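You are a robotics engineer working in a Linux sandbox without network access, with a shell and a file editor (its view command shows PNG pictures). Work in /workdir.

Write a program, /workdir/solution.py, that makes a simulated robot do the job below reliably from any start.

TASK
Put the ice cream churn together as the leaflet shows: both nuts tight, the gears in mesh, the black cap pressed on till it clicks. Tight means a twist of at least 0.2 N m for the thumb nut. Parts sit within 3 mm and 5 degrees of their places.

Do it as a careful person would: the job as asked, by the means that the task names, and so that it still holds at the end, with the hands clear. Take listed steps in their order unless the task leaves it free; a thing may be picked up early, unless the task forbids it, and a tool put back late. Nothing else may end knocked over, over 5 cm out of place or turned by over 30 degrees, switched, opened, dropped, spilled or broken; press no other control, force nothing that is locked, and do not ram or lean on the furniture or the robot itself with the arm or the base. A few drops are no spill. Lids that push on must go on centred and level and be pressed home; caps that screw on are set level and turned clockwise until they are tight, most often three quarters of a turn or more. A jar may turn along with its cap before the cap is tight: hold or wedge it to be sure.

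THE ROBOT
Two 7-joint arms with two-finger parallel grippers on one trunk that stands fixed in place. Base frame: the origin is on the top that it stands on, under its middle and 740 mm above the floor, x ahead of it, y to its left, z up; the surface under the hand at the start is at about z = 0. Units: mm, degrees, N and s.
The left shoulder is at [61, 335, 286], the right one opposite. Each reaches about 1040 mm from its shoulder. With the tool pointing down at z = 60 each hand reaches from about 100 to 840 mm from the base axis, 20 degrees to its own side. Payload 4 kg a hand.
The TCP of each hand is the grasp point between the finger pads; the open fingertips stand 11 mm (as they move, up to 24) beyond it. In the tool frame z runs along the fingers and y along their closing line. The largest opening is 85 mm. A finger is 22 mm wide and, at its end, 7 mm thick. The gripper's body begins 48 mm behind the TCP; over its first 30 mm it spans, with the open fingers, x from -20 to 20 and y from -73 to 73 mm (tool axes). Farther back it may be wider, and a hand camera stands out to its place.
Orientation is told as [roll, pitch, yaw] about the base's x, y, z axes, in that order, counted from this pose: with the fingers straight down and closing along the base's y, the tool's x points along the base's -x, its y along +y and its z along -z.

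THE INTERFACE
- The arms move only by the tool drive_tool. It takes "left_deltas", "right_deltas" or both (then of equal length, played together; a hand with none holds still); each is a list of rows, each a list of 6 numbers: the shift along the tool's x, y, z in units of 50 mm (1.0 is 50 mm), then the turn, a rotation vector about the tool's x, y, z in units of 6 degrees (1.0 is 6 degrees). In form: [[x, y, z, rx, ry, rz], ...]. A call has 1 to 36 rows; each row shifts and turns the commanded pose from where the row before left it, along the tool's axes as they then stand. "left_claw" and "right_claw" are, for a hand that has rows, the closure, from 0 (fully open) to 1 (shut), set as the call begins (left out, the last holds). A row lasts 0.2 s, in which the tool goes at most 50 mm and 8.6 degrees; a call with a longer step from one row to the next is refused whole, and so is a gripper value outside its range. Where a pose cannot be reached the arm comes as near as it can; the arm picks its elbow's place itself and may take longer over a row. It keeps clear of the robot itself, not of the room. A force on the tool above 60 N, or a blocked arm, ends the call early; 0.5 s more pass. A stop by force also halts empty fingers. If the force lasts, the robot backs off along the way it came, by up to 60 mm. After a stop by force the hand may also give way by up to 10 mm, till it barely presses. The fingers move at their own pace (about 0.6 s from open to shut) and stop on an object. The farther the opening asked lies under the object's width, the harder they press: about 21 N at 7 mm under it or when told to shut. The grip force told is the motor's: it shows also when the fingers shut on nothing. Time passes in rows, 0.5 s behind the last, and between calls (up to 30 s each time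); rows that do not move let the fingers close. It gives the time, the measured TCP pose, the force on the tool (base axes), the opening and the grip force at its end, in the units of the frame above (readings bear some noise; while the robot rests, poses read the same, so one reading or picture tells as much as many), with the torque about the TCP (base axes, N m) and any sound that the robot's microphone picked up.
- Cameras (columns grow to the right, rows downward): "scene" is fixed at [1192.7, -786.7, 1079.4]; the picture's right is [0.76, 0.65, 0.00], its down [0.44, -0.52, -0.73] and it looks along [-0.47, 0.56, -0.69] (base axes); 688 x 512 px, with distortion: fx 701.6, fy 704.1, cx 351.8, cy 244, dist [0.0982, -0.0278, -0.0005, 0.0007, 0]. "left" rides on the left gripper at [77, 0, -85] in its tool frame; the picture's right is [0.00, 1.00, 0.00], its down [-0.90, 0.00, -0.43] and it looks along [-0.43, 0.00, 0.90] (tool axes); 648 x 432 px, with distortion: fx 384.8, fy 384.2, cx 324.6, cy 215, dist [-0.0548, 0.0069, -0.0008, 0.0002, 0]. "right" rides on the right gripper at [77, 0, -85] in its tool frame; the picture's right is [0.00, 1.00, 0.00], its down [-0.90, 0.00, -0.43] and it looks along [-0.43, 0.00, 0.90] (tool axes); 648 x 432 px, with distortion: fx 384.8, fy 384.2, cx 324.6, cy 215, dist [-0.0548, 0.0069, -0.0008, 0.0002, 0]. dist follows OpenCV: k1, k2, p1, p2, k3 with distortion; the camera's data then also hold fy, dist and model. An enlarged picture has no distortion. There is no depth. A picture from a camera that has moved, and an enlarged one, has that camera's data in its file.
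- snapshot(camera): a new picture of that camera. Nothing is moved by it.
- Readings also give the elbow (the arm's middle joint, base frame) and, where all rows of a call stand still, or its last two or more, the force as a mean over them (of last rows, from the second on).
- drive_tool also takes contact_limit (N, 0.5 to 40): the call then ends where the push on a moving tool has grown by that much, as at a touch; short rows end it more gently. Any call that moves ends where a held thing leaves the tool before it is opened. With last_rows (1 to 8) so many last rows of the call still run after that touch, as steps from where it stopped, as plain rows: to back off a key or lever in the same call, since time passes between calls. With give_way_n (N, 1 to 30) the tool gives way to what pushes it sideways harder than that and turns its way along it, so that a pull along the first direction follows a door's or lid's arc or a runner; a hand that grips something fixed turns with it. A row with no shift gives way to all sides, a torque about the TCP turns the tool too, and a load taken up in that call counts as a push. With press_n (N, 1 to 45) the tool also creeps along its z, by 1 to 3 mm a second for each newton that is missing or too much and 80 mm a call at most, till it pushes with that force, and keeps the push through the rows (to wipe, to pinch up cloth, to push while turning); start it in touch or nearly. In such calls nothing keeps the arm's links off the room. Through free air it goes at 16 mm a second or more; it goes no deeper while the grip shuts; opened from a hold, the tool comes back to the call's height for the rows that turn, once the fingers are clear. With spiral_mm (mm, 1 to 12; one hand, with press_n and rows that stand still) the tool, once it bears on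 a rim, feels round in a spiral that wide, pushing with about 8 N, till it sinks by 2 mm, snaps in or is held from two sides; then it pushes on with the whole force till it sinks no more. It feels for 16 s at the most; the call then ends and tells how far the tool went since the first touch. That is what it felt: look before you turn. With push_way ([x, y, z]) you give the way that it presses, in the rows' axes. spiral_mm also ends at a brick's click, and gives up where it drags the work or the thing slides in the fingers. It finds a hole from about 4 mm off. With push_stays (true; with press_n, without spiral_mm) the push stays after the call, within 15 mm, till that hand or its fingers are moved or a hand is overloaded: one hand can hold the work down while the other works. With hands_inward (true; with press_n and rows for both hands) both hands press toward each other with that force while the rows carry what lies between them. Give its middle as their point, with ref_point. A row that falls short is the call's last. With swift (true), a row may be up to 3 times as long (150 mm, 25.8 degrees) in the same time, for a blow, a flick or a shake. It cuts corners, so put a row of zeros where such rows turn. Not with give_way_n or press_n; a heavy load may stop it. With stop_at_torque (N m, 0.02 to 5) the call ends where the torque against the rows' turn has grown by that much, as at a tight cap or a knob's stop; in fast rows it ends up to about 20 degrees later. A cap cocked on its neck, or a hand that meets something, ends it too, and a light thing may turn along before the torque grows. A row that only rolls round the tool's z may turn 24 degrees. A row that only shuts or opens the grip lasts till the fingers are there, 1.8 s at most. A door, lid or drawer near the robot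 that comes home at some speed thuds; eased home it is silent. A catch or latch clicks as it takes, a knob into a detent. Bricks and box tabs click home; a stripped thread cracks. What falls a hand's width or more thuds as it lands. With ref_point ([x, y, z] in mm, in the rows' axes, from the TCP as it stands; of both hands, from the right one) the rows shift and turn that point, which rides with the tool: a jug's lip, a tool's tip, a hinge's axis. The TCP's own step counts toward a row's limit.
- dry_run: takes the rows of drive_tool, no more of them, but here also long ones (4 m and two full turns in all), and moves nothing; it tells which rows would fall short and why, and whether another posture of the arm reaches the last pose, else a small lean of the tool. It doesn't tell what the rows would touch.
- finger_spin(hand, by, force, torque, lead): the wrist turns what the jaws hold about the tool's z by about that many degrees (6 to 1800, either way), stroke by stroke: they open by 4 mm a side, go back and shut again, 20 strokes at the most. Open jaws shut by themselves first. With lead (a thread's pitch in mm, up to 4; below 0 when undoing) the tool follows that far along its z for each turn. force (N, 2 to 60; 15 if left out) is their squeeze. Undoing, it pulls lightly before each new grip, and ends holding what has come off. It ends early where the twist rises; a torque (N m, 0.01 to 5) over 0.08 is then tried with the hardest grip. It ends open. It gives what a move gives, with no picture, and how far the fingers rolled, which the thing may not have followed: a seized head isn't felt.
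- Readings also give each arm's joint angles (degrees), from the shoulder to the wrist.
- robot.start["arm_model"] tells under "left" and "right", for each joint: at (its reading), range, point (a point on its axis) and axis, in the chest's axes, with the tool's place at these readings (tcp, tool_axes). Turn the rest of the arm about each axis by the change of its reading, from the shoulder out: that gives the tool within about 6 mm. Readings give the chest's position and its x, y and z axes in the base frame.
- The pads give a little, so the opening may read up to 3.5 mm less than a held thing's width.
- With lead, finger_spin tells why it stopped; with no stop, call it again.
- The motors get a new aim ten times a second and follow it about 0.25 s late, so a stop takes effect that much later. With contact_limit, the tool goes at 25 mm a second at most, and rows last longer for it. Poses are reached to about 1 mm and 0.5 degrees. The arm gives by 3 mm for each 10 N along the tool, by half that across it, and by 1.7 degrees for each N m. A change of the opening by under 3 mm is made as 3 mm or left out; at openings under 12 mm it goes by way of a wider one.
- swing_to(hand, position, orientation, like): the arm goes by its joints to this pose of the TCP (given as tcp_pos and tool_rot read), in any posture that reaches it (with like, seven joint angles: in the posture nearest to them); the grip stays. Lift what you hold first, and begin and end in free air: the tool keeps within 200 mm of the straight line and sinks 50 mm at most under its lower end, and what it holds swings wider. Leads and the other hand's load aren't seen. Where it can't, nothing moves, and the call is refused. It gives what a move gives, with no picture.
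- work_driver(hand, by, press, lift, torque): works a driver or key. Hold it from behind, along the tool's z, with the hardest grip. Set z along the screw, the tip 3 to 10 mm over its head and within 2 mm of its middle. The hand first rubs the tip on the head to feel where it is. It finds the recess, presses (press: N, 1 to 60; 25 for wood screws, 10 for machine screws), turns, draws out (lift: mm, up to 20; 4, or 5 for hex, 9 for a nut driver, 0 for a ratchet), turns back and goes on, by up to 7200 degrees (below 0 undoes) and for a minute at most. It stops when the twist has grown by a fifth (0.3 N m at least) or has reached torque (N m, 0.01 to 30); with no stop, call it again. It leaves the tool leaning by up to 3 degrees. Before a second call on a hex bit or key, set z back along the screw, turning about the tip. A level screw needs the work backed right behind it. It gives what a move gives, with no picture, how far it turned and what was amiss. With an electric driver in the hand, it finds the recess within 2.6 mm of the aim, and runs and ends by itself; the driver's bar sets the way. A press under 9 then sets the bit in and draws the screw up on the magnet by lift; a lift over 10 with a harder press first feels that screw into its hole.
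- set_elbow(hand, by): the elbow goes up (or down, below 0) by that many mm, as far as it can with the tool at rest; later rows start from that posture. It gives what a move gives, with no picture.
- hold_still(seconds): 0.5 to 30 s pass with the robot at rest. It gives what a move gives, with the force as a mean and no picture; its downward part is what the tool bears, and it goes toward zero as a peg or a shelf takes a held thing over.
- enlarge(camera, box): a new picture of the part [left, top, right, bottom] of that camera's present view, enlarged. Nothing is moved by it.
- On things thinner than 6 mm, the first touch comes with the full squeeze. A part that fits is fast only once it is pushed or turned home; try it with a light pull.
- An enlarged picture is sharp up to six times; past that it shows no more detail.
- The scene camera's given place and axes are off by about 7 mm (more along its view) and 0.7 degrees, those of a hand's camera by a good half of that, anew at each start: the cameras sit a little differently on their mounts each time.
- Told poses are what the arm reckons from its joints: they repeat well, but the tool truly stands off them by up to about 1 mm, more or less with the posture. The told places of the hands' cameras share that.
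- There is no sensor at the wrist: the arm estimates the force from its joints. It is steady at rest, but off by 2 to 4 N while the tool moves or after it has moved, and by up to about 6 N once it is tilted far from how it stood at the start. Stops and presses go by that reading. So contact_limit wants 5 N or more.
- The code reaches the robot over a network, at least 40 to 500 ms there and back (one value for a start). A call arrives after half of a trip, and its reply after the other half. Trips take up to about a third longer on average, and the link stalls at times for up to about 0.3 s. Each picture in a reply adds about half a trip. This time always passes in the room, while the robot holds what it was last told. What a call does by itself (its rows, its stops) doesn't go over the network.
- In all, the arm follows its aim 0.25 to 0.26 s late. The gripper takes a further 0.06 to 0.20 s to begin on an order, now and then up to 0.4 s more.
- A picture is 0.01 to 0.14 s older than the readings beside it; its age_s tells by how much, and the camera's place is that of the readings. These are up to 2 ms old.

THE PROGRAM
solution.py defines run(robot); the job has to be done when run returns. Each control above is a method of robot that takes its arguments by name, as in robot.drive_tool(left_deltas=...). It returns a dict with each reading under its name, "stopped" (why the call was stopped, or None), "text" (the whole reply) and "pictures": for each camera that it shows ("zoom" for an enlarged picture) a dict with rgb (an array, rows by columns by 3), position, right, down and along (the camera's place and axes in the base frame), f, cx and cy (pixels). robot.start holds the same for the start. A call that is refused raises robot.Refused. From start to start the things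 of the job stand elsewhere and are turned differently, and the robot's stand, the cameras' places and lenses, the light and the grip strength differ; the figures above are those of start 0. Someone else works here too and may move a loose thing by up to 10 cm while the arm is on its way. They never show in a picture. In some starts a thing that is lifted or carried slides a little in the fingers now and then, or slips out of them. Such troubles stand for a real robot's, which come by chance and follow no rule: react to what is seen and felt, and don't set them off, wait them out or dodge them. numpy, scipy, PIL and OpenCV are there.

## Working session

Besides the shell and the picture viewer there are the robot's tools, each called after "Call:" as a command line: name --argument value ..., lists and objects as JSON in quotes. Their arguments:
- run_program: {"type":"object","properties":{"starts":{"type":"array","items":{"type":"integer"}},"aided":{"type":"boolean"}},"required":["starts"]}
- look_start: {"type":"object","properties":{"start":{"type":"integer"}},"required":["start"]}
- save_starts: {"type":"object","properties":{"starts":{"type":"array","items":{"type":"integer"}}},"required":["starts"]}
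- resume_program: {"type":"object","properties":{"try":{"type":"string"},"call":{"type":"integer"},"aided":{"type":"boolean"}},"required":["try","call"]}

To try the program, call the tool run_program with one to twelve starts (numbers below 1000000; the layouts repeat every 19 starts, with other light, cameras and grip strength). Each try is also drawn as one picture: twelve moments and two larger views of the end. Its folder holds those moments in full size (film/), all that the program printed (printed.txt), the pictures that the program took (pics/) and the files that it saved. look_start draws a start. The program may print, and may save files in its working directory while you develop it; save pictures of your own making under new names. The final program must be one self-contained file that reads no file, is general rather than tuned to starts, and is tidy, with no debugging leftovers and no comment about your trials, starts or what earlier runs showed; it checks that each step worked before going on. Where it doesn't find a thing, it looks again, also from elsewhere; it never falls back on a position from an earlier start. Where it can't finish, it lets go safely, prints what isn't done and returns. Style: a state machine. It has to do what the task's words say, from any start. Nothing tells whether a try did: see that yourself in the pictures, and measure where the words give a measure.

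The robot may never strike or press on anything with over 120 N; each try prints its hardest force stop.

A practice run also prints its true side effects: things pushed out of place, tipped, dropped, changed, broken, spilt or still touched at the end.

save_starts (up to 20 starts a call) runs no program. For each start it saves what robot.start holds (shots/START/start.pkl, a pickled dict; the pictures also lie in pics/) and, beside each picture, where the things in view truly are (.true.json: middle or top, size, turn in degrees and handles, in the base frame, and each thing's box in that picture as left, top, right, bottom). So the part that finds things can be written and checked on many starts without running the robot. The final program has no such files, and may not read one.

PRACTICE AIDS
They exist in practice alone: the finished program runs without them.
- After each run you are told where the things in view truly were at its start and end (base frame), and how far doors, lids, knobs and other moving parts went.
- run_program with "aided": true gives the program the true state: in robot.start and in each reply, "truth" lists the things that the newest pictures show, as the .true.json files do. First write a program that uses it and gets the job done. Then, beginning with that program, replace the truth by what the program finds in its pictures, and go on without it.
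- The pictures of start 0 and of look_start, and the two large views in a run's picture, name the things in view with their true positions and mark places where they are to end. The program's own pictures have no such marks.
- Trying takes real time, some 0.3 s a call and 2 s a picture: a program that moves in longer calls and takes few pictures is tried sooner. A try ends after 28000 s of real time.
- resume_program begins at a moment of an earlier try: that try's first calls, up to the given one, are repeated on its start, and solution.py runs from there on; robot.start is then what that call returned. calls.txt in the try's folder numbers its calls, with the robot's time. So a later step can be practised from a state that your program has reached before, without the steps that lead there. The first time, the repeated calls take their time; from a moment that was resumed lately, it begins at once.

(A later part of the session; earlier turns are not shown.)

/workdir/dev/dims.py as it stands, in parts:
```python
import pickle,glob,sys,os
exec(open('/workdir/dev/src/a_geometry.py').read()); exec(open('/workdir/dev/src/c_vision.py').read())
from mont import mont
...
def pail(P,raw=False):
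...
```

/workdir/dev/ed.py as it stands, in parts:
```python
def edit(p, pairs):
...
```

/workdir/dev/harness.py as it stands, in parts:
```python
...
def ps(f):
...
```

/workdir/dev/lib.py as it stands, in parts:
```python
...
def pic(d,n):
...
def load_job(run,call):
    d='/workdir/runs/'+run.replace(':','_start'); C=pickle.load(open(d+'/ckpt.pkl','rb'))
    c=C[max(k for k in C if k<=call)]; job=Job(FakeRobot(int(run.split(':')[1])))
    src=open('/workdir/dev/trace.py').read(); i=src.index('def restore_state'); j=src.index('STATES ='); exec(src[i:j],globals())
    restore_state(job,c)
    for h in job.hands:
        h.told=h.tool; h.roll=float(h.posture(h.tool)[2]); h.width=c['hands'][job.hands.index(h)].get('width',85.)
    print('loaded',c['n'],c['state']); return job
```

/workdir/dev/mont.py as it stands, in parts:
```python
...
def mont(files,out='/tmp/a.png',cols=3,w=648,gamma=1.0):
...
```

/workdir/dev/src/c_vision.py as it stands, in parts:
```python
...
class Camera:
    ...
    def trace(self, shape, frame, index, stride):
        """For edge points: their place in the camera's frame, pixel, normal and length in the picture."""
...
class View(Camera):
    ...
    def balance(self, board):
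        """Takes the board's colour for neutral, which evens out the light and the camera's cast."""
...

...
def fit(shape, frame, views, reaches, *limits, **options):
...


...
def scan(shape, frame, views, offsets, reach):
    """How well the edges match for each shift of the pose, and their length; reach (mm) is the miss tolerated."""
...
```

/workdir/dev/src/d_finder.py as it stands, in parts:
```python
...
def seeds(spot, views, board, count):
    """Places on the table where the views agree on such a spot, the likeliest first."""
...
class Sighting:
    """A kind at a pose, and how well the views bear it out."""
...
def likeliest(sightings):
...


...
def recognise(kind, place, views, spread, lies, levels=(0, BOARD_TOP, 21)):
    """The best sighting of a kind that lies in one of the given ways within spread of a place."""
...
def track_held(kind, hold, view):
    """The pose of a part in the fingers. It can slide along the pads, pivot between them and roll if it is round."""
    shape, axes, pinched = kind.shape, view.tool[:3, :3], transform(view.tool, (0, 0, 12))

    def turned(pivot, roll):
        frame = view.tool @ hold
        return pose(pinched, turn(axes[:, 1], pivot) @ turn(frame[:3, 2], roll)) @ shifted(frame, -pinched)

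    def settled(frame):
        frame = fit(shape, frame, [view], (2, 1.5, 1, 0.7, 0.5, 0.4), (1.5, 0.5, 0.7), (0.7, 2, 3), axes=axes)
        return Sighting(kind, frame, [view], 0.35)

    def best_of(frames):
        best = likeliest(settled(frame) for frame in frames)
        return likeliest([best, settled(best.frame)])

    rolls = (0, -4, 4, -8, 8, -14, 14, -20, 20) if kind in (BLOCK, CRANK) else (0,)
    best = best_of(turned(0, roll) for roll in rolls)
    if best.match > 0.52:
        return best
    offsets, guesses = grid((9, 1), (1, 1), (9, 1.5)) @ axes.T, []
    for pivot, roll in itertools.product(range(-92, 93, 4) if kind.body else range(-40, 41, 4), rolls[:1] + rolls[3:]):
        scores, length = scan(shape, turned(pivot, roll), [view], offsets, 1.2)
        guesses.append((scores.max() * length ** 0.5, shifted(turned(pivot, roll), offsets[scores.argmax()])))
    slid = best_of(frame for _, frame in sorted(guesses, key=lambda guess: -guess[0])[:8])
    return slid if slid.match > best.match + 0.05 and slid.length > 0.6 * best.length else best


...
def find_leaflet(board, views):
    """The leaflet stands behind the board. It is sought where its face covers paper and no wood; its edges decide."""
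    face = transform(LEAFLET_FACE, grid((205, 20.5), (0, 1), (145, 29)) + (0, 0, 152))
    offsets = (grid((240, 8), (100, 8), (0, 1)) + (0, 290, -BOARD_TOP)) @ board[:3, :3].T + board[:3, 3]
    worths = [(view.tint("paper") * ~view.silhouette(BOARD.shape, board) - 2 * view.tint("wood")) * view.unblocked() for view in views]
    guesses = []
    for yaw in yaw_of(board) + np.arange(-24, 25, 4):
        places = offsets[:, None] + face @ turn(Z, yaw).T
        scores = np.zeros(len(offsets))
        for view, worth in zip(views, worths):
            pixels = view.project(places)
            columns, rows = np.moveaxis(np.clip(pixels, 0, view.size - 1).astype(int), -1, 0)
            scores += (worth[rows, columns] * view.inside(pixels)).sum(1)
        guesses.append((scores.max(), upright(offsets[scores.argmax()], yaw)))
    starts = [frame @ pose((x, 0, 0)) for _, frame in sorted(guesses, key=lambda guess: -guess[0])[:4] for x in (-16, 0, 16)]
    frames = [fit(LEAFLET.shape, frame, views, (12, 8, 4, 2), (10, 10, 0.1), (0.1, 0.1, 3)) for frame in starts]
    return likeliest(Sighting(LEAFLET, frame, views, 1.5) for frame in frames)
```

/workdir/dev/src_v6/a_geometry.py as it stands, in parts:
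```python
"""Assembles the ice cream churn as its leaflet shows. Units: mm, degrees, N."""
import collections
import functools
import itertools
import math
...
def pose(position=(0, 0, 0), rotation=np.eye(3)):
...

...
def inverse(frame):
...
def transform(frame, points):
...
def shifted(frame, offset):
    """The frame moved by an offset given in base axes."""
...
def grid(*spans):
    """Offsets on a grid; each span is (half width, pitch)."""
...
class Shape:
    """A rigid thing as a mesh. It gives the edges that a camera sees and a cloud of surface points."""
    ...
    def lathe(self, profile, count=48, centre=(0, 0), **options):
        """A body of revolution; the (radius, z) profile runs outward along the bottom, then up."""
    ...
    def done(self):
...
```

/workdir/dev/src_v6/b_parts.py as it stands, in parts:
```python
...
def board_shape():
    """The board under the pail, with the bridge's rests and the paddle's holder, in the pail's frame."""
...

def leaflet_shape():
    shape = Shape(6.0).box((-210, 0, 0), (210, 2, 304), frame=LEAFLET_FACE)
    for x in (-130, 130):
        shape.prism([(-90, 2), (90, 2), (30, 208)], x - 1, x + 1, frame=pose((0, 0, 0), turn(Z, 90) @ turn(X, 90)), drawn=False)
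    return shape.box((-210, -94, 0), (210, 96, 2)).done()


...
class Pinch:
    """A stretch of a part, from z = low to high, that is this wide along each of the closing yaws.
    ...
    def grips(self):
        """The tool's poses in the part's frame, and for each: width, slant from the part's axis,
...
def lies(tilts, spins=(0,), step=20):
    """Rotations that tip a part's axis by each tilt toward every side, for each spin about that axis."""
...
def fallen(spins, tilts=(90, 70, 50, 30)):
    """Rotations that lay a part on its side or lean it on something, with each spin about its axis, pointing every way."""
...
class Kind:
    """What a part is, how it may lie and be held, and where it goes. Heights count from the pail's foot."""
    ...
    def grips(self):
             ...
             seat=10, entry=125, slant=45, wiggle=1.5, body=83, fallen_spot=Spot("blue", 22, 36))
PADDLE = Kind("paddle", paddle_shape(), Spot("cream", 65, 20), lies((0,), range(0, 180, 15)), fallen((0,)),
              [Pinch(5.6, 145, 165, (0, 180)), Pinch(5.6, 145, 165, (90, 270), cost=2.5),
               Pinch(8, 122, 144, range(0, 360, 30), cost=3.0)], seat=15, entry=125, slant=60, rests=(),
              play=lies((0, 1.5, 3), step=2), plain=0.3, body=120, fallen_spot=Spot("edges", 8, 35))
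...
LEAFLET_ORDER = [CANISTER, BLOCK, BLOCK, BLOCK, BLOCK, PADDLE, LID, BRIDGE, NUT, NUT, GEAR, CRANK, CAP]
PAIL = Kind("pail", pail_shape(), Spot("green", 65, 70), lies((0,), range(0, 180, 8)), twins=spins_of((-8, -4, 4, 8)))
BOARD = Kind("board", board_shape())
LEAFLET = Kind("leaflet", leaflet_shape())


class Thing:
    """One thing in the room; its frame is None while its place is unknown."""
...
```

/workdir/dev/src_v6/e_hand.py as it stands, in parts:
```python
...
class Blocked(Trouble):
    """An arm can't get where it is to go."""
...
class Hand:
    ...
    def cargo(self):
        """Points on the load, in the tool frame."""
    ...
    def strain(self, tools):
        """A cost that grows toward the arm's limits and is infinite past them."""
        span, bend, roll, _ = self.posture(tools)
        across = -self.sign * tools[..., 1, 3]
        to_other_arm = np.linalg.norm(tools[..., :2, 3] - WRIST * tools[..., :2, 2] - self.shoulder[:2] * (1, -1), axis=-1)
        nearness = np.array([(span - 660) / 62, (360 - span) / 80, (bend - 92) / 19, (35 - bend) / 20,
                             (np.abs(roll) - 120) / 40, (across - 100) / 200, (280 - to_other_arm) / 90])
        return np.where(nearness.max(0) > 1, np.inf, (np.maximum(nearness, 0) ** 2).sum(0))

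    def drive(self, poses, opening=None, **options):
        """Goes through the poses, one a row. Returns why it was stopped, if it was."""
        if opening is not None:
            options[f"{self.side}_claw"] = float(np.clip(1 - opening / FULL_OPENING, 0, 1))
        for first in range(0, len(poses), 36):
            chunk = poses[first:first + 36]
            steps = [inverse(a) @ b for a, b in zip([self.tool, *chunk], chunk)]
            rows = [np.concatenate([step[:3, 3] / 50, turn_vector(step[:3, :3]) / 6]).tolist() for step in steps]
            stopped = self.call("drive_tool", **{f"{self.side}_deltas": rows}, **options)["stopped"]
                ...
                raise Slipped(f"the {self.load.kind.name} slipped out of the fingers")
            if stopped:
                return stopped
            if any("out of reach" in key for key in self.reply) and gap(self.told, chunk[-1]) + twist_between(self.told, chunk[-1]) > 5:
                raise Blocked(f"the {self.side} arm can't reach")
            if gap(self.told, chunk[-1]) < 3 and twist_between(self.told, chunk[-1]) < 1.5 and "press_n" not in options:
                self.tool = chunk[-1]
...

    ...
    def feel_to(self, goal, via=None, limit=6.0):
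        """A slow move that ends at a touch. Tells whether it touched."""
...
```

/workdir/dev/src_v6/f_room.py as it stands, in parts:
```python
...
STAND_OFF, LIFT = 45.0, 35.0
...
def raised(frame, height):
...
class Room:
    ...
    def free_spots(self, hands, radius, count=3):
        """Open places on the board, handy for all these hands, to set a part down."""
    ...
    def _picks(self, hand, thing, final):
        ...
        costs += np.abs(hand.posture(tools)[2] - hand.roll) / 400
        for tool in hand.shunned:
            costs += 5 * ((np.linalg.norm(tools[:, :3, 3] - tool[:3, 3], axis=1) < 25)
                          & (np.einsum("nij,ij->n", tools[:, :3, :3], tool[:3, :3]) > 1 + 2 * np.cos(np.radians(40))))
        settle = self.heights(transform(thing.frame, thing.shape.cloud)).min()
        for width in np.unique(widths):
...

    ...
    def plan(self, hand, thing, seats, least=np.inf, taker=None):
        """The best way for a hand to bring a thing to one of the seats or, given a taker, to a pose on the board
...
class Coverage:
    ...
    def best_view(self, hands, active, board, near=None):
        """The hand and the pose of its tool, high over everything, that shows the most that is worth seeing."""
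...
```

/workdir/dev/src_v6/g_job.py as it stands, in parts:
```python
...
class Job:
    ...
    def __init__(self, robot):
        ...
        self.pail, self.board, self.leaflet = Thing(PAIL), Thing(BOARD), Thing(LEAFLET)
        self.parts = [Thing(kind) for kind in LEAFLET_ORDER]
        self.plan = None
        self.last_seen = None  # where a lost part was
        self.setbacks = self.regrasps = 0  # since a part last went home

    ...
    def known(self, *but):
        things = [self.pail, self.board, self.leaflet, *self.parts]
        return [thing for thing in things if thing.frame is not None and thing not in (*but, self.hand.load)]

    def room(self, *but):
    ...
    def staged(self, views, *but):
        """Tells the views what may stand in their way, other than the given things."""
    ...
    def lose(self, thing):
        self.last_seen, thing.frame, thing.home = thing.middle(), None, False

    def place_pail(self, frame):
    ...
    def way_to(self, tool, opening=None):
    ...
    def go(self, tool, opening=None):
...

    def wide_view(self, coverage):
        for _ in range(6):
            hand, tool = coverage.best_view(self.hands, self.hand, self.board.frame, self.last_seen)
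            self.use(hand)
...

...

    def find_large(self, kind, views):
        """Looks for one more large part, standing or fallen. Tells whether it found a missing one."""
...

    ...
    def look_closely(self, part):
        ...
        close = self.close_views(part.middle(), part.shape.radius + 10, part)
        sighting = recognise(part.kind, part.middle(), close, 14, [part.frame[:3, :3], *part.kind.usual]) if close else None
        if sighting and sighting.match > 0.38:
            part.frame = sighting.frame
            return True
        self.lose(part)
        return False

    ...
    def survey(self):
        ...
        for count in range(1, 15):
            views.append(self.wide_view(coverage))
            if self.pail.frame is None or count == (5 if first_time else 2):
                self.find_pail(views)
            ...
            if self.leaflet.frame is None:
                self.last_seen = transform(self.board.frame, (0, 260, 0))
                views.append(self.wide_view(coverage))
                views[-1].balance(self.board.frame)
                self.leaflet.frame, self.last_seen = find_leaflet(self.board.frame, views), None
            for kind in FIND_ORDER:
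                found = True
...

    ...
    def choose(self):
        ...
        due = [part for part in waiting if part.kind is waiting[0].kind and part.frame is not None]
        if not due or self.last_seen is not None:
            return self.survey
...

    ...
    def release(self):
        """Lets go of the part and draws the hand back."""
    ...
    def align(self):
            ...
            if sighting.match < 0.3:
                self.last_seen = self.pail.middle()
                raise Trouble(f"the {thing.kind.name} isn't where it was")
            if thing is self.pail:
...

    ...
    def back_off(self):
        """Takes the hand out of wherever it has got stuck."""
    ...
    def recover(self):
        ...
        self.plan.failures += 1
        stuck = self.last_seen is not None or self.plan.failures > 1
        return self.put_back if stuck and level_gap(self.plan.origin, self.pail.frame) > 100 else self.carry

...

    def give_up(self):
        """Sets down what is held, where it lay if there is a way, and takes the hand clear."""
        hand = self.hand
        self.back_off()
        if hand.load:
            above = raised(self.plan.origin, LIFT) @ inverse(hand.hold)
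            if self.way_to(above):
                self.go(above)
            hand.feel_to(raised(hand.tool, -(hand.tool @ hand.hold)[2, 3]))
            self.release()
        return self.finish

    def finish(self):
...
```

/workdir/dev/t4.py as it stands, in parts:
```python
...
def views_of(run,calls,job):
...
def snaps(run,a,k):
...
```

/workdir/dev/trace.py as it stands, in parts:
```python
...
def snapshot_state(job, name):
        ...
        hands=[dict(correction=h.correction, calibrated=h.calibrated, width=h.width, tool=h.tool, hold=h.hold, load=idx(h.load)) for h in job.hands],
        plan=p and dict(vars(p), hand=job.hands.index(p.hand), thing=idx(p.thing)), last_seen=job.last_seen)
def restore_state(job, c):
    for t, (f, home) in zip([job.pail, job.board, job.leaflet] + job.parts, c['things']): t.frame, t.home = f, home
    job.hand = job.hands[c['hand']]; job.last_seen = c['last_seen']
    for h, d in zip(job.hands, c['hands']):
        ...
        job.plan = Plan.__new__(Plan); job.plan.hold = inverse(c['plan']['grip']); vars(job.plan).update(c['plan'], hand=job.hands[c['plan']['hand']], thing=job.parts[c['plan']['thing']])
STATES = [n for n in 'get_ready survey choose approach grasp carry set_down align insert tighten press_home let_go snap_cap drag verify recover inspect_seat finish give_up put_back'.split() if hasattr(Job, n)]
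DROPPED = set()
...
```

View /tmp/a.png

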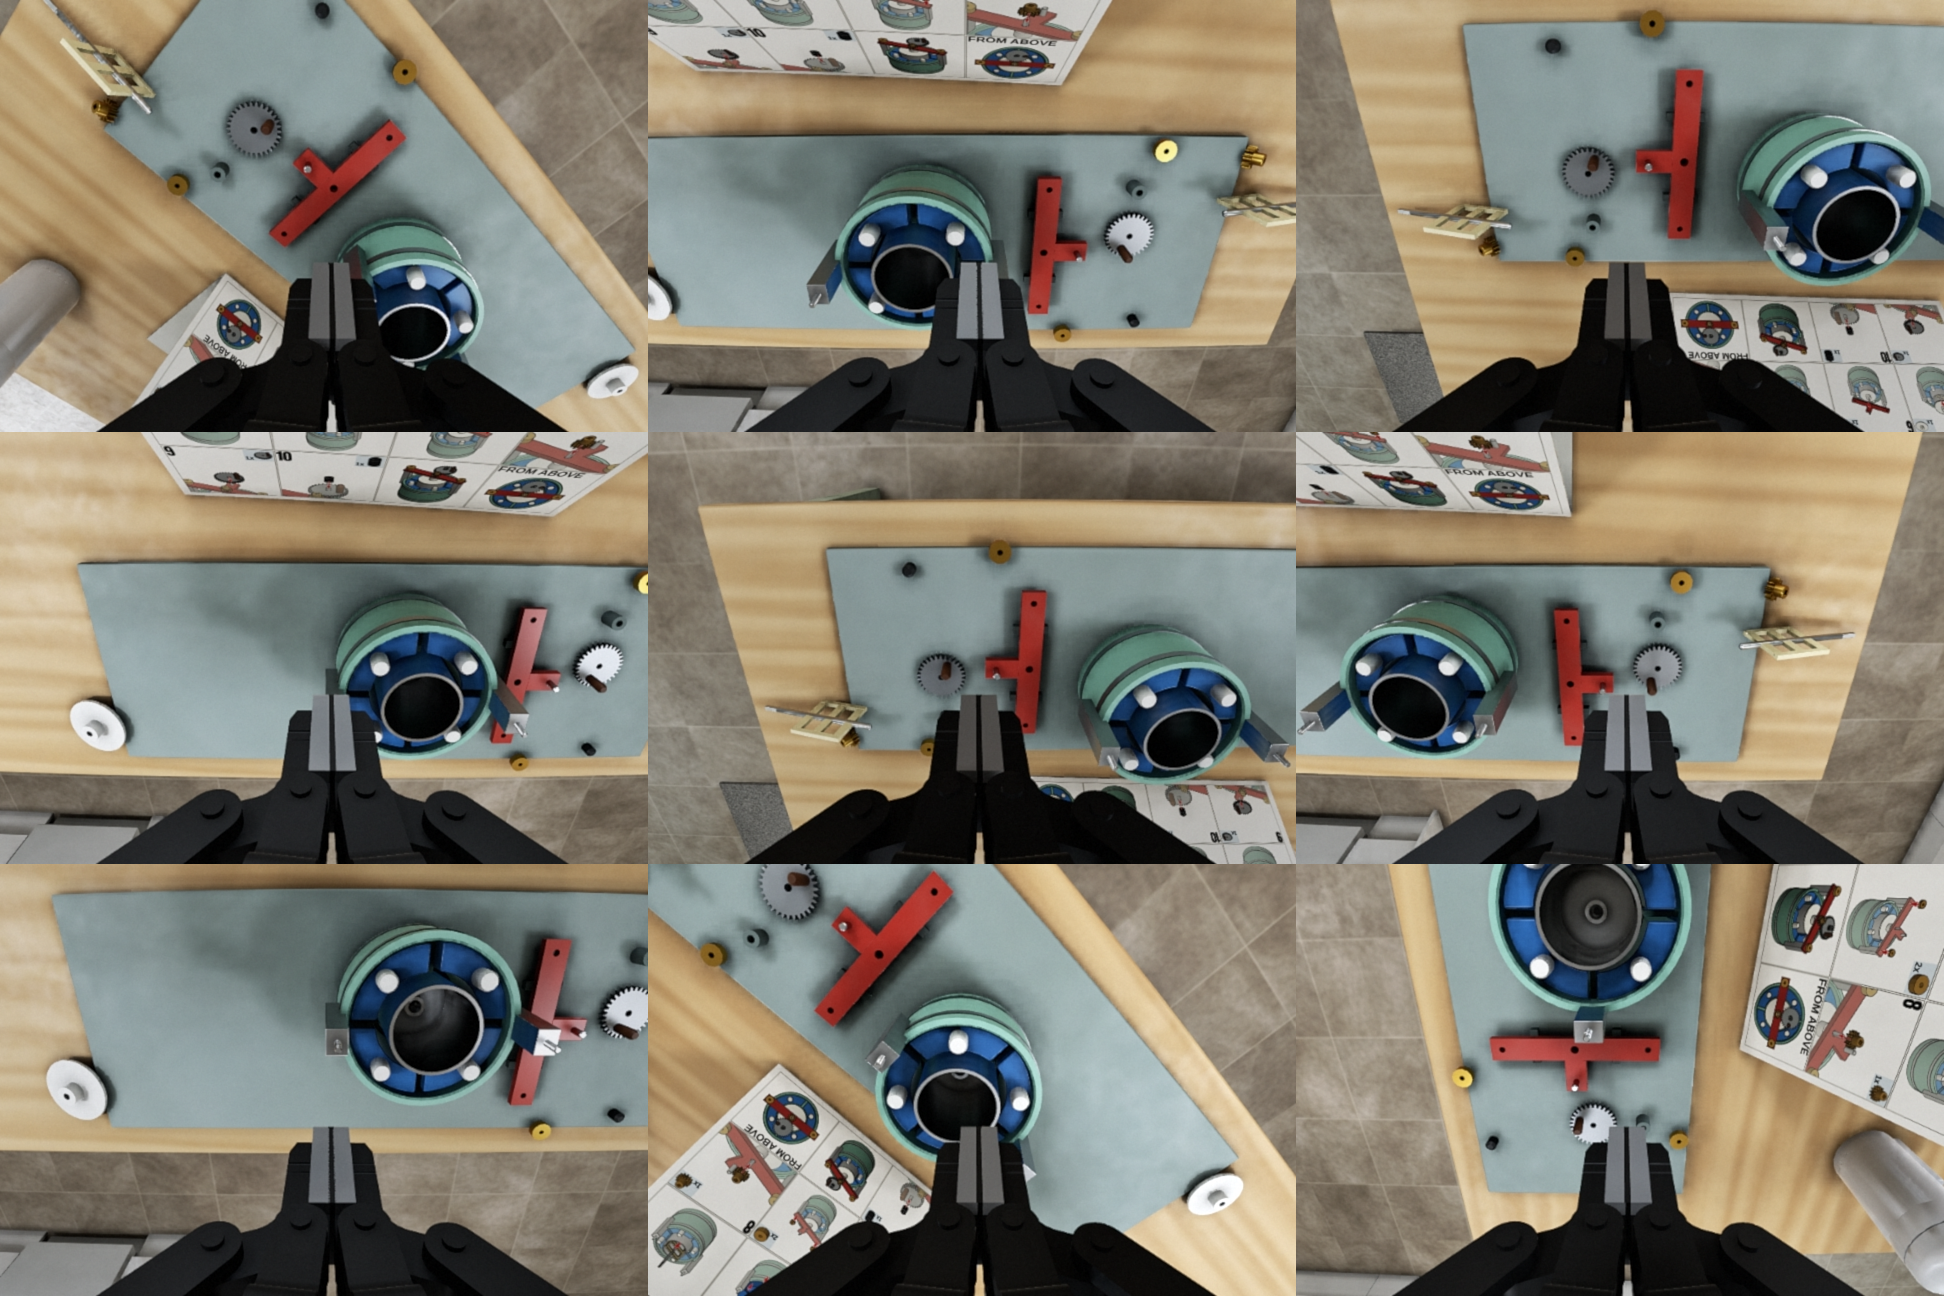

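```bash
cd /workdir/dev; python3 - <<'E'
from ed import edit
edit('b_parts.py',[
('''def leaflet_shape():''','''def stand_shape():
    """The parts of the robot that stand still: its trunk and the bases of its arms."""
    shape = Shape(6.0)
    for x, y, radius, height in ((-10, 0, 55, 400), (60, 332, 48, 290), (60, -332, 48, 290)):
        shape.lathe([(0, 0), (radius, 0), (radius, height), (0, height)], 12, (x, y))
    return shape.done()


def leaflet_shape():'''),
('''BOARD = Kind("board", board_shape())
''','''BOARD = Kind("board", board_shape())
STAND = Kind("stand", stand_shape())
'''),
('''lies((0,), range(0, 180, 15)), fallen((0,)),
              [Pinch(5.6''','''lies((0,), range(0, 180, 15)),
              fallen((0,)) + fallen((60, 90, 120), (100, 75)),
              [Pinch(5.6'''),
])
edit('d_finder.py',[
('''        scores, length = scan(shape, turned(pivot, roll), [view], offsets, 1.2)
        guesses.append((scores.max() * length ** 0.5, shifted(turned(pivot, roll), offsets[scores.argmax()])))
''','''        frame = turned(pivot, roll)
        if (transform(frame, shape.middle) - pinched) @ axes[:, 2] > -15:
            scores, length = scan(shape, frame, [view], offsets, 1.2)
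            guesses.append((scores.max() * length ** 0.5, shifted(frame, offsets[scores.argmax()])))
'''),
('''    return slid if slid.match > best.match + 0.05 and slid.length > 0.6 * best.length else best''',
'''    return slid if slid.match > best.match + 0.05 and slid.length > max(0.6 * best.length, shape.radius) else best'''),
('''    starts = [frame @ pose((x, 0, 0)) for _, frame in sorted(guesses, key=lambda guess: -guess[0])[:4] for x in (-16, 0, 16)]
    frames = [fit(LEAFLET.shape, frame, views, (12, 8, 4, 2), (10, 10, 0.1), (0.1, 0.1, 3)) for frame in starts]
    return likeliest(Sighting(LEAFLET, frame, views, 1.5) for frame in frames)
''','''    frames = [frame for _, frame in sorted(guesses, key=lambda guess: -guess[0])[:4]]
    for steps, reaches in ((grid((16, 16), (0, 1), (0, 1)), (12, 8, 4, 2)), (grid((9, 9), (9, 9), (0, 1)), (5, 3, 2))):
        fits = [fit(LEAFLET.shape, frame @ pose(step), views, reaches, (10, 10, 0.1), (0.1, 0.1, 3))
                for frame, step in itertools.product(frames, steps)]
        best = likeliest(Sighting(LEAFLET, frame, views, 1.5) for frame in fits)
        frames = [best.frame]
    return best
'''),
])
edit('e_hand.py',[
('''        """A cost that grows toward the arm's limits and is infinite past them."""''','''        """A cost that grows toward the arm's limits and is infinite past them. Shunned poses cost more."""'''),
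('''        return np.where(nearness.max(0) > 1, np.inf, (np.maximum(nearness, 0) ** 2).sum(0))
''','''        costs = (np.maximum(nearness, 0) ** 2).sum(0)
        for tool in self.shunned:
            alike = np.einsum("...ij,ij->...", tools[..., :3, :3], tool[:3, :3]) > 1 + 2 * np.cos(np.radians(40))
            costs = costs + 5 * (alike & (np.linalg.norm(tools[..., :3, 3] - tool[:3, 3], axis=-1) < 25))
        return np.where(nearness.max(0) > 1, np.inf, costs)
'''),
('''                raise Blocked(f"the {self.side} arm can't reach")''','''                self.shunned.append(poses[-1])
                raise Blocked(f"the {self.side} arm can't reach")'''),
('''        if stopped:
            raise Blocked(f"the {self.side} arm was stopped''','''        if stopped:
            self.shunned.append(path[-1])
            raise Blocked(f"the {self.side} arm was stopped'''),
])
edit('f_room.py',[
('''        for tool in hand.shunned:
            costs += 5 * ((np.linalg.norm(tools[:, :3, 3] - tool[:3, 3], axis=1) < 25)
                          & (np.einsum("nij,ij->n", tools[:, :3, :3], tool[:3, :3]) > 1 + 2 * np.cos(np.radians(40))))
''','''        toward_camera = np.einsum("ni,ni->n", thing.shape.middle - grips[:, :3, 3], grips[:, :3, 0])
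        costs += np.maximum(-25 - toward_camera, 0) / 12
'''),
])
edit('g_job.py',[
('''        self.parts = [Thing(kind) for kind in LEAFLET_ORDER]
        self.plan = None
        self.last_seen = None  # where a lost part was
''','''        self.stand = Thing(STAND, np.eye(4))
        self.parts = [Thing(kind) for kind in LEAFLET_ORDER]
        self.plan = None
        self.must_look, self.last_seen = True, None  # whether a survey is due, and where a lost thing was
'''),
('''things = [self.pail, self.board, self.leaflet, *self.parts]''','''things = [self.stand, self.pail, self.board, self.leaflet, *self.parts]'''),
('''        self.last_seen, thing.frame, thing.home = thing.middle(), None, False
''','''        self.must_look, self.last_seen = True, thing.middle()
        thing.frame, thing.home = None, False
'''),
('''    def wide_view(self, coverage):
        for _ in range(6):
            hand, tool = coverage.best_view(self.hands, self.hand, self.board.frame, self.last_seen)''',
'''    def wide_view(self, coverage, near):
        for _ in range(6):
            hand, tool = coverage.best_view(self.hands, self.hand, self.board.frame, near)'''),
('''    def find_large(self, kind, views):''','''    def place_leaflet(self, views, coverage):
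        """Looks behind the board from one place after another till the leaflet's place is sure."""
        for _ in range(4):
            views.append(self.wide_view(coverage, transform(self.board.frame, (0, 260, 0))))
            views[-1].balance(self.board.frame)
            sighting = find_leaflet(self.board.frame, views)
            if sighting.match > 0.55 and sighting.length > 1600:
                break
        self.leaflet.frame = sighting.frame

    def find_large(self, kind, views):'''),
('''        sighting = recognise(part.kind, part.middle(), close, 14, [part.frame[:3, :3], *part.kind.usual]) if close else None
        if sighting and sighting.match > 0.38:
            part.frame = sighting.frame
            return True
        self.lose(part)
''','''        for spread, ways in ((14, [part.frame[:3, :3], *part.kind.usual]), (36, part.kind.unusual)):
            sighting = recognise(part.kind, part.middle(), close, spread, ways) if close and ways else None
            if sighting and sighting.match > 0.38 and sighting.length > 2 * part.shape.radius:
                part.frame = sighting.frame
                return True
        self.lose(part)
'''),
('''            views.append(self.wide_view(coverage))
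            if self.pail.frame is None or count''','''            views.append(self.wide_view(coverage, self.last_seen))
            if self.pail.frame is None or count'''),
('''                self.last_seen = transform(self.board.frame, (0, 260, 0))
                views.append(self.wide_view(coverage))
                views[-1].balance(self.board.frame)
                self.leaflet.frame, self.last_seen = find_leaflet(self.board.frame, views), None
''','''                self.place_leaflet(views, coverage)
'''),
('''                self.last_seen = None
                return self.choose''','''                self.must_look, self.last_seen = False, None
                return self.choose'''),
('''if not due or self.last_seen is not None:''','''if self.must_look or not due:'''),
('''                self.last_seen = self.pail.middle()
''','''                self.must_look, self.last_seen = True, self.pail.middle()
'''),
('''        stuck = self.last_seen is not None or self.plan.failures > 1
''','''        if self.plan.failures > 3:
            return self.unload
        stuck = self.must_look or self.plan.failures > 1
'''),
('''    def give_up(self):
        """Sets down what is held, where it lay if there is a way, and takes the hand clear."""
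        hand = self.hand
        self.back_off()
        if hand.load:
            above = raised(self.plan.origin, LIFT) @ inverse(hand.hold)
            if self.way_to(above):
                self.go(above)
            hand.feel_to(raised(hand.tool, -(hand.tool @ hand.hold)[2, 3]))
            self.release()
        return self.finish
''','''    def unload(self):
        """Lowers the held part, as it hangs, till it touches: over an open place if there is a way to one."""
        hand, part = self.hand, self.hand.load
        middle = transform(hand.tool @ hand.hold, part.shape.middle)
        for spot in self.room().free_spots([hand], part.shape.radius):
            above = shifted(hand.tool, (spot - middle) * (1, 1, 0))
            if self.plan.failures < 6 and self.way_to(above):
                self.go(above)
                break
        hand.feel_to(raised(hand.tool, -transform(hand.tool, hand.cargo())[:, 2].min() - 5))
        self.release()
        self.lose(part)
        return self.choose

    def give_up(self):
        """Sets down what is held and takes the hand clear."""
        self.back_off()
        if self.hand.load:
            self.unload()
        return self.finish
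'''),
])
edit('../trace.py',[('last_seen=job.last_seen)','last_seen=job.last_seen, must_look=job.must_look)'),("job.last_seen = c['last_seen']","job.last_seen = c['last_seen']; job.must_look = c.get('must_look', c['last_seen'] is not None)"),('finish give_up put_back','finish give_up put_back unload')])
E
cat ed.py; python3 t10.py | grep -v loaded | awk '{print}' | cut -c1-70; python3 t11.py | grep -v loaded
```

```text
def edit(p, pairs):
    p='/workdir/dev/src/'+p if '/' not in p and p[1]=='_' else p
    s=open(p).read()
    for a,b in pairs:
        assert s.count(a)==1,(p,a,s.count(a))
        s=s.replace(a,b)
    open(p,'w').write(s)
011:19 err [2. 2.] -0.3 match 0.74 len 2835 truth match 0.75 len 2852 
011:20 err [ 1. -3.] -0.2 match 0.73 len 3076 truth match 0.60 len 250
011:21 err [-0. -1.] 0.4 match 0.67 len 3319 truth match 0.67 len 3284
011:22 err [-1.  1.] 0.8 match 0.70 len 1669 truth match 0.70 len 1676
011:26 err [-0. -0.] -0.4 match 0.78 len 3698 truth match 0.77 len 364
011:27 err [-2. -2.] 0.4 match 0.66 len 2653 truth match 0.56 len 2234
011:30 err [ 1. -1.] 0.4 match 0.68 len 2969 truth match 0.67 len 2950
011:31 err [-0. -1.] 0.3 match 0.75 len 3614 truth match 0.69 len 3334
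011:32 err [-0. -1.] 0.0 match 0.76 len 3185 truth match 0.72 len 3032
011:33 err [-1. -2.] -0.1 match 0.76 len 2147 truth match 0.73 len 204
011:34 err [-0. -0.] 0.0 match 0.69 len 2380 truth match 0.67 len 2331
011:36 err [-1.  0.] 0.2 match 0.74 len 2398 truth match 0.74 len 2380
013:100 err [-9.  0.] -0.7 match 0.67 len 1512 truth match 0.82 len 14
013:101 err [-1. -0.] 0.0 match 0.79 len 2491 truth match 0.78 len 247
013:102 err [ 0. -2.] -0.5 match 0.74 len 3421 truth match 0.75 len 34
013:103 err [-1. -1.] 0.5 match 0.72 len 2681 truth match 0.64 len 234
013:104 err [ 1. -0.] 0.2 match 0.76 len 3319 truth match 0.74 len 320
013:105 err [ 2. -0.] -0.2 match 0.78 len 2811 truth match 0.77 len 27
013:106 err [-2.  1.] 1.1 match 0.71 len 1935 truth match 0.69 len 195
013:107 err [0. 1.] 0.4 match 0.77 len 3604 truth match 0.72 len 3312 
013:108 err [ 1. -0.] -0.1 match 0.74 len 3185 truth match 0.70 len 30
013:109 err [ 1. -1.] 0.1 match 0.74 len 2132 truth match 0.72 len 207
013:110 err [-1.  0.] 0.4 match 0.76 len 2726 truth match 0.75 len 267
013:111 err [ 1. -2.] 0.6 match 0.70 len 2162 truth match 0.69 len 214
018:112 err [-0. -1.] 0.1 match 0.88 len 3043 truth match 0.88 len 303
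018:113 err [-1. -1.] 0.4 match 0.78 len 2755 truth match 0.76 len 269
018:114 err [ 1. -0.] -0.2 match 0.79 len 2939 truth match 0.79 len 29
018:115 err [ 0. -1.] -0.3 match 0.64 len 2728 truth match 0.63 len 26
018:116 err [ 1. -2.] 0.3 match 0.65 len 3158 truth match 0.62 len 299
018:117 err [-2. -2.] 0.3 match 0.63 len 1814 truth match 0.56 len 150
018:118 err [1. 0.] 0.5 match 0.66 len 3365 truth match 0.66 len 3441 
018:119 err [-0. -3.] -0.2 match 0.65 len 1857 truth match 0.58 len 16
018:120 err [ 1. -2.] 0.2 match 0.84 len 1934 truth match 0.80 len 183
018:121 err [ 0. -1.] -0.4 match 0.74 len 3507 truth match 0.72 len 34
018:122 err [-1.  0.] 0.5 match 0.77 len 2709 truth match 0.76 len 266
018:123 err [-1.  0.] 0.2 match 0.73 len 3295 truth match 0.72 len 328
018:116 159 match 0.51 len 184 r [ 1.99 -7.76 -4.44] hold [-36.62  -0.4  109.24] 4.0s
018:116 174 match 0.54 len 226 r [  3.71  -6.92 -11.4 ] hold [-36.16   2.   108.03] 4.3s
018:116 181 match 0.46 len 158 r [  0.36 -16.17  -1.34] hold [-45.3    5.92 103.01] 4.1s
013:106 182 match 0.64 len 284 r [  0.65 -48.33   1.49] hold [-16.35  -0.47 117.12] 3.2s
018:113 224 match 0.65 len 278 r [-2.11 57.22  2.14] hold [ -5.47   1.06 118.47] 2.3s
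018:113 226 match 0.52 len 208 r [-4.77 43.61  4.92] hold [-28.49   0.19 113.55] 2.4s
018:122 188 match 0.74 len 461 r [-9.79 -5.42 -5.69] hold [77.34  0.4  77.22] 5.0s
018:123 394 match 0.54 len 235 r [ -6.12 -66.64 -11.01] hold [ -9.84   1.45 117.97] 4.1s
018:123 396 match 0.63 len 367 r [ -7.19 -38.65  -8.64] hold [ 38.    -0.78 109.72] 3.2s
011:20 203 match 0.41 len 372 r [-0.4  -0.72  0.54] hold [ -3.39   1.26 168.67] 2.1s
011:21 126 match 0.44 len 241 r [-0.34  0.37 -0.51] hold [ -4.28  -0.36 113.99] 4.7s
010:12 137 match 0.58 len 311 r [ 0.23 -0.9   6.89] hold [ -1.75  -0.61 113.43] 0.8s
018:118 338 match 0.36 len 52 r [-0.07  0.47  0.11] hold [-131.13    0.17  104.45] 1.8s
018:115 224 match 0.50 len 271 r [0.47 0.39 0.09] hold [ -5.39  -1.03 116.49] 4.0sTraceback (most recent call last):
  File "<stdin>", line 164, in <module>
  File "/workdir/dev/ed.py", line 3, in edit
    s=open(p).read()
      ~~~~^^^
FileNotFoundError: [Errno 2] No such file or directory: '../trace.py'
```

```bash
cd /workdir/dev; python3 - <<'E'
from ed import edit
edit('/workdir/dev/trace.py',[('last_seen=job.last_seen)','last_seen=job.last_seen, must_look=job.must_look)'),("job.last_seen = c['last_seen']","job.last_seen = c['last_seen']; job.must_look = c.get('must_look', c['last_seen'] is not None)"),('finish give_up put_back','finish give_up put_back unload')])
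edit('a_geometry.py',[('import collections\n','import collections\nimport contextlib\n')])
edit('g_job.py',[('''        middle = transform(hand.tool @ hand.hold, part.shape.middle)
        for spot in self.room().free_spots([hand], part.shape.radius):
            above = shifted(hand.tool, (spot - middle) * (1, 1, 0))
            if self.plan.failures < 6 and self.way_to(above):
                self.go(above)
                break
''','''        for spot in self.room().free_spots([hand], part.shape.radius):
            with contextlib.suppress(Blocked):
                self.go(shifted(hand.tool, (spot - transform(hand.tool @ hand.hold, part.shape.middle)) * (1, 1, 0)))
                break
''')])
E
cat t6.py; python3 - <<'E'
from t4 import *
job=load_job('018:113',431)
for k in (2,3,5):
    V=views_of('018:113',snaps('018:113',431,k),job)
    for place in seeds(PADDLE.fallen_spot,job.staged(V),job.board.frame,1):
        t=time.time(); s=recognise(PADDLE,place,job.staged(V),.35*PADDLE.shape.radius+16,PADDLE.unusual)
        print(k,place,s.match,s.length,ps(s.frame),transform(s.frame,PADDLE.shape.middle),time.time()-t)
E
```

```text
import sys; sys.path.insert(0,'/workdir/dev')
from t4 import *
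import re
for st,call,kind in ((100,61,CANISTER),(101,233,PADDLE),(105,225,PADDLE),(110,226,PADDLE),(110,254,PADDLE),(111,253,PADDLE)):
    run='013:%d'%st; job=load_job(run,call); V=views_of(run,snaps(run,call,2),job)
    L=open('/workdir/runs/013_start%d/log.txt'%st).read(); print(re.search(r"\[%d [^\]]*\] TRUTH (.*)"%call,L)[1])
    job.look_closely=lambda p:True
    t=time.time(); f=job.find_large(kind,V); part=job.part(kind)
    print(f,ps(part.frame),part.middle() if f else '','%.1fs'%(time.time()-t))
    if f:
        job.last_seen=None; t=time.time(); s=job.choose(); p=job.plan
        print('   ',s.__name__,p and (p.hand.side,p.final,p.grip[:3,3],'slant %.0f'%angle_between(p.grip[:3,2],-Z),'lean %.0f'%angle_between((p.origin@p.grip)[:3,2],-Z),ps(p.goal)),'%.1fs'%(time.time()-t))
loaded 431 survey
2 [398.33 408.33  19.  ] 0.4779072274355452 946.0665942351397 (410.4 355.9 58.5 yaw 90.7 tilt 104.8) [411.35 435.43  37.37] 5.014849901199341
3 [398.33 408.33  19.  ] 0.4926465105002394 1560.0742086936154 (410.5 355.8 58.4 yaw 90.7 tilt 104.7) [411.31 435.42  37.47] 7.768728256225586
5 [398.33 408.33  19.  ] 0.4833734881327541 1697.6504225554295 (410.9 354.8 57.3 yaw 85.7 tilt 103.7) [411.91 434.76  37.82] 7.682253122329712
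```

```bash
cd /workdir/dev; python3 lv.py 018:115 62 135 r | cut -c1-170 | grep -v "pail" | awk 'NR<16 || /TROUBLE|STATE|TRUTH|TRACK|recog_/' | head -50; python3 - <<E
from t4 import *
job=load_job('018:115',63)
S=snaps('018:115',62,6); print(S)
mont([pic('/workdir/runs/018_start115',n)['rgb'][:,:,::-1] for n in S],cols=3,w=648)
E
```

```text
62 174s TROUBLE carry forced drop
63 176s TRUTH [(steel canister [446.0 -453.0 42.0] 144.0 90)]
63 176s STATE survey canister
68 185s RECOG canister [662. -168. 116.] match 0.13 len 106 merit -395 (666.5 -169.9 19.6 yaw 0.6 tilt 12.2)
68 185s RECOG canister [558. -104. 116.] match 0.13 len 135 merit -305 (573.1 -105.8 30.1 yaw 0.5 tilt 14.0)
68 185s RECOG canister [478. -80. 116.] match 0.24 len 174 merit -378 (471.6 -80.2 17.6 yaw -1.5 tilt 12.1)
68 185s RECOG 017_68_recog_canister [445. -435. 53.] match 0.42 len 242 merit 42 (476.4 -408.7 38.5 yaw -33.4 tilt 88.3)
68 185s RECOG 018_68_recog_canister [970. -525. 53.] match 0.84 len 410 merit 363 (987.0 -591.7 47.9 yaw -179.7 tilt 95.6)
72 202s RECOG canister [986.75 -534.49 42.27] match 0.07 len 92 merit -823 (1001.0 -538.4 7.1 yaw 1.2 tilt 10.0)
77 217s RECOG canister [654. -168. 116.] match 0.13 len 176 merit -660 (673.8 -168.1 17.8 yaw -0.7 tilt 11.7)
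77 217s RECOG canister [558. -112. 116.] match 0.12 len 185 merit -427 (524.7 -82.6 20.8 yaw 2.0 tilt 14.6)
77 217s RECOG canister [486. -56. 116.] match 0.13 len 189 merit -429 (460.6 -72.3 9.9 yaw -0.8 tilt 11.6)
77 217s RECOG canister [445. -435. 53.] match 0.42 len 242 merit 42 (476.4 -408.7 38.5 yaw -33.4 tilt 88.3)
77 217s RECOG canister [970. -525. 53.] match 0.84 len 410 merit 363 (987.0 -591.7 47.9 yaw -179.7 tilt 95.6)
81 232s RECOG canister [986.75 -534.49 42.27] match 0.05 len 66 merit -863 (1005.1 -520.1 8.6 yaw 1.3 tilt 12.5)
109 411s TROUBLE survey not every part could be found
110 424s TRUTH [(steel canister [446.0 -453.0 42.0] 144.0 90)]
110 424s STATE survey canister
115 436s RECOG 023_115_recog_canister [460. -435. 53.] match 0.62 len 309 merit 194 (412.3 -502.2 42.0 yaw 144.5 tilt 90.0)
121 461s RECOG 024_121_recog_canister [445.69 -455.37 41.99] match 0.57 len 655 merit 362 (477.6 -406.6 40.6 yaw 144.6 tilt 89.5)
121 461s TRUTH [(steel canister [446.0 -453.0 42.0] 144.0 90)]
121 461s STATE approach plan right canister final from (477.6 -406.6 40.6 yaw 144.6 tilt 89.5) lean 78 grip [27.27 -29.1 120.78] goal (550.8 44.6 21.2 yaw -75.1 tilt 0.0)
125 472s TRACK 025 canister match 0.02 len 26 (477.2 -406.1 40.7 yaw 145.4 tilt 89.5) d=[-0.44 0.51 0.12] r=[0.02 -0.01 0.87]
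125 472s TROUBLE approach the canister isnt where it was
126 475s TRUTH [(steel canister [446.0 -453.0 42.0] 144.0 90)]
126 475s STATE survey canister
132 492s RECOG 030_132_recog_canister [445. -435. 53.] match 0.48 len 316 merit 114 (411.5 -501.1 41.2 yaw 144.9 tilt 89.8)
loaded 63 survey
[66, 68, 77, 84, 86, 89]
```

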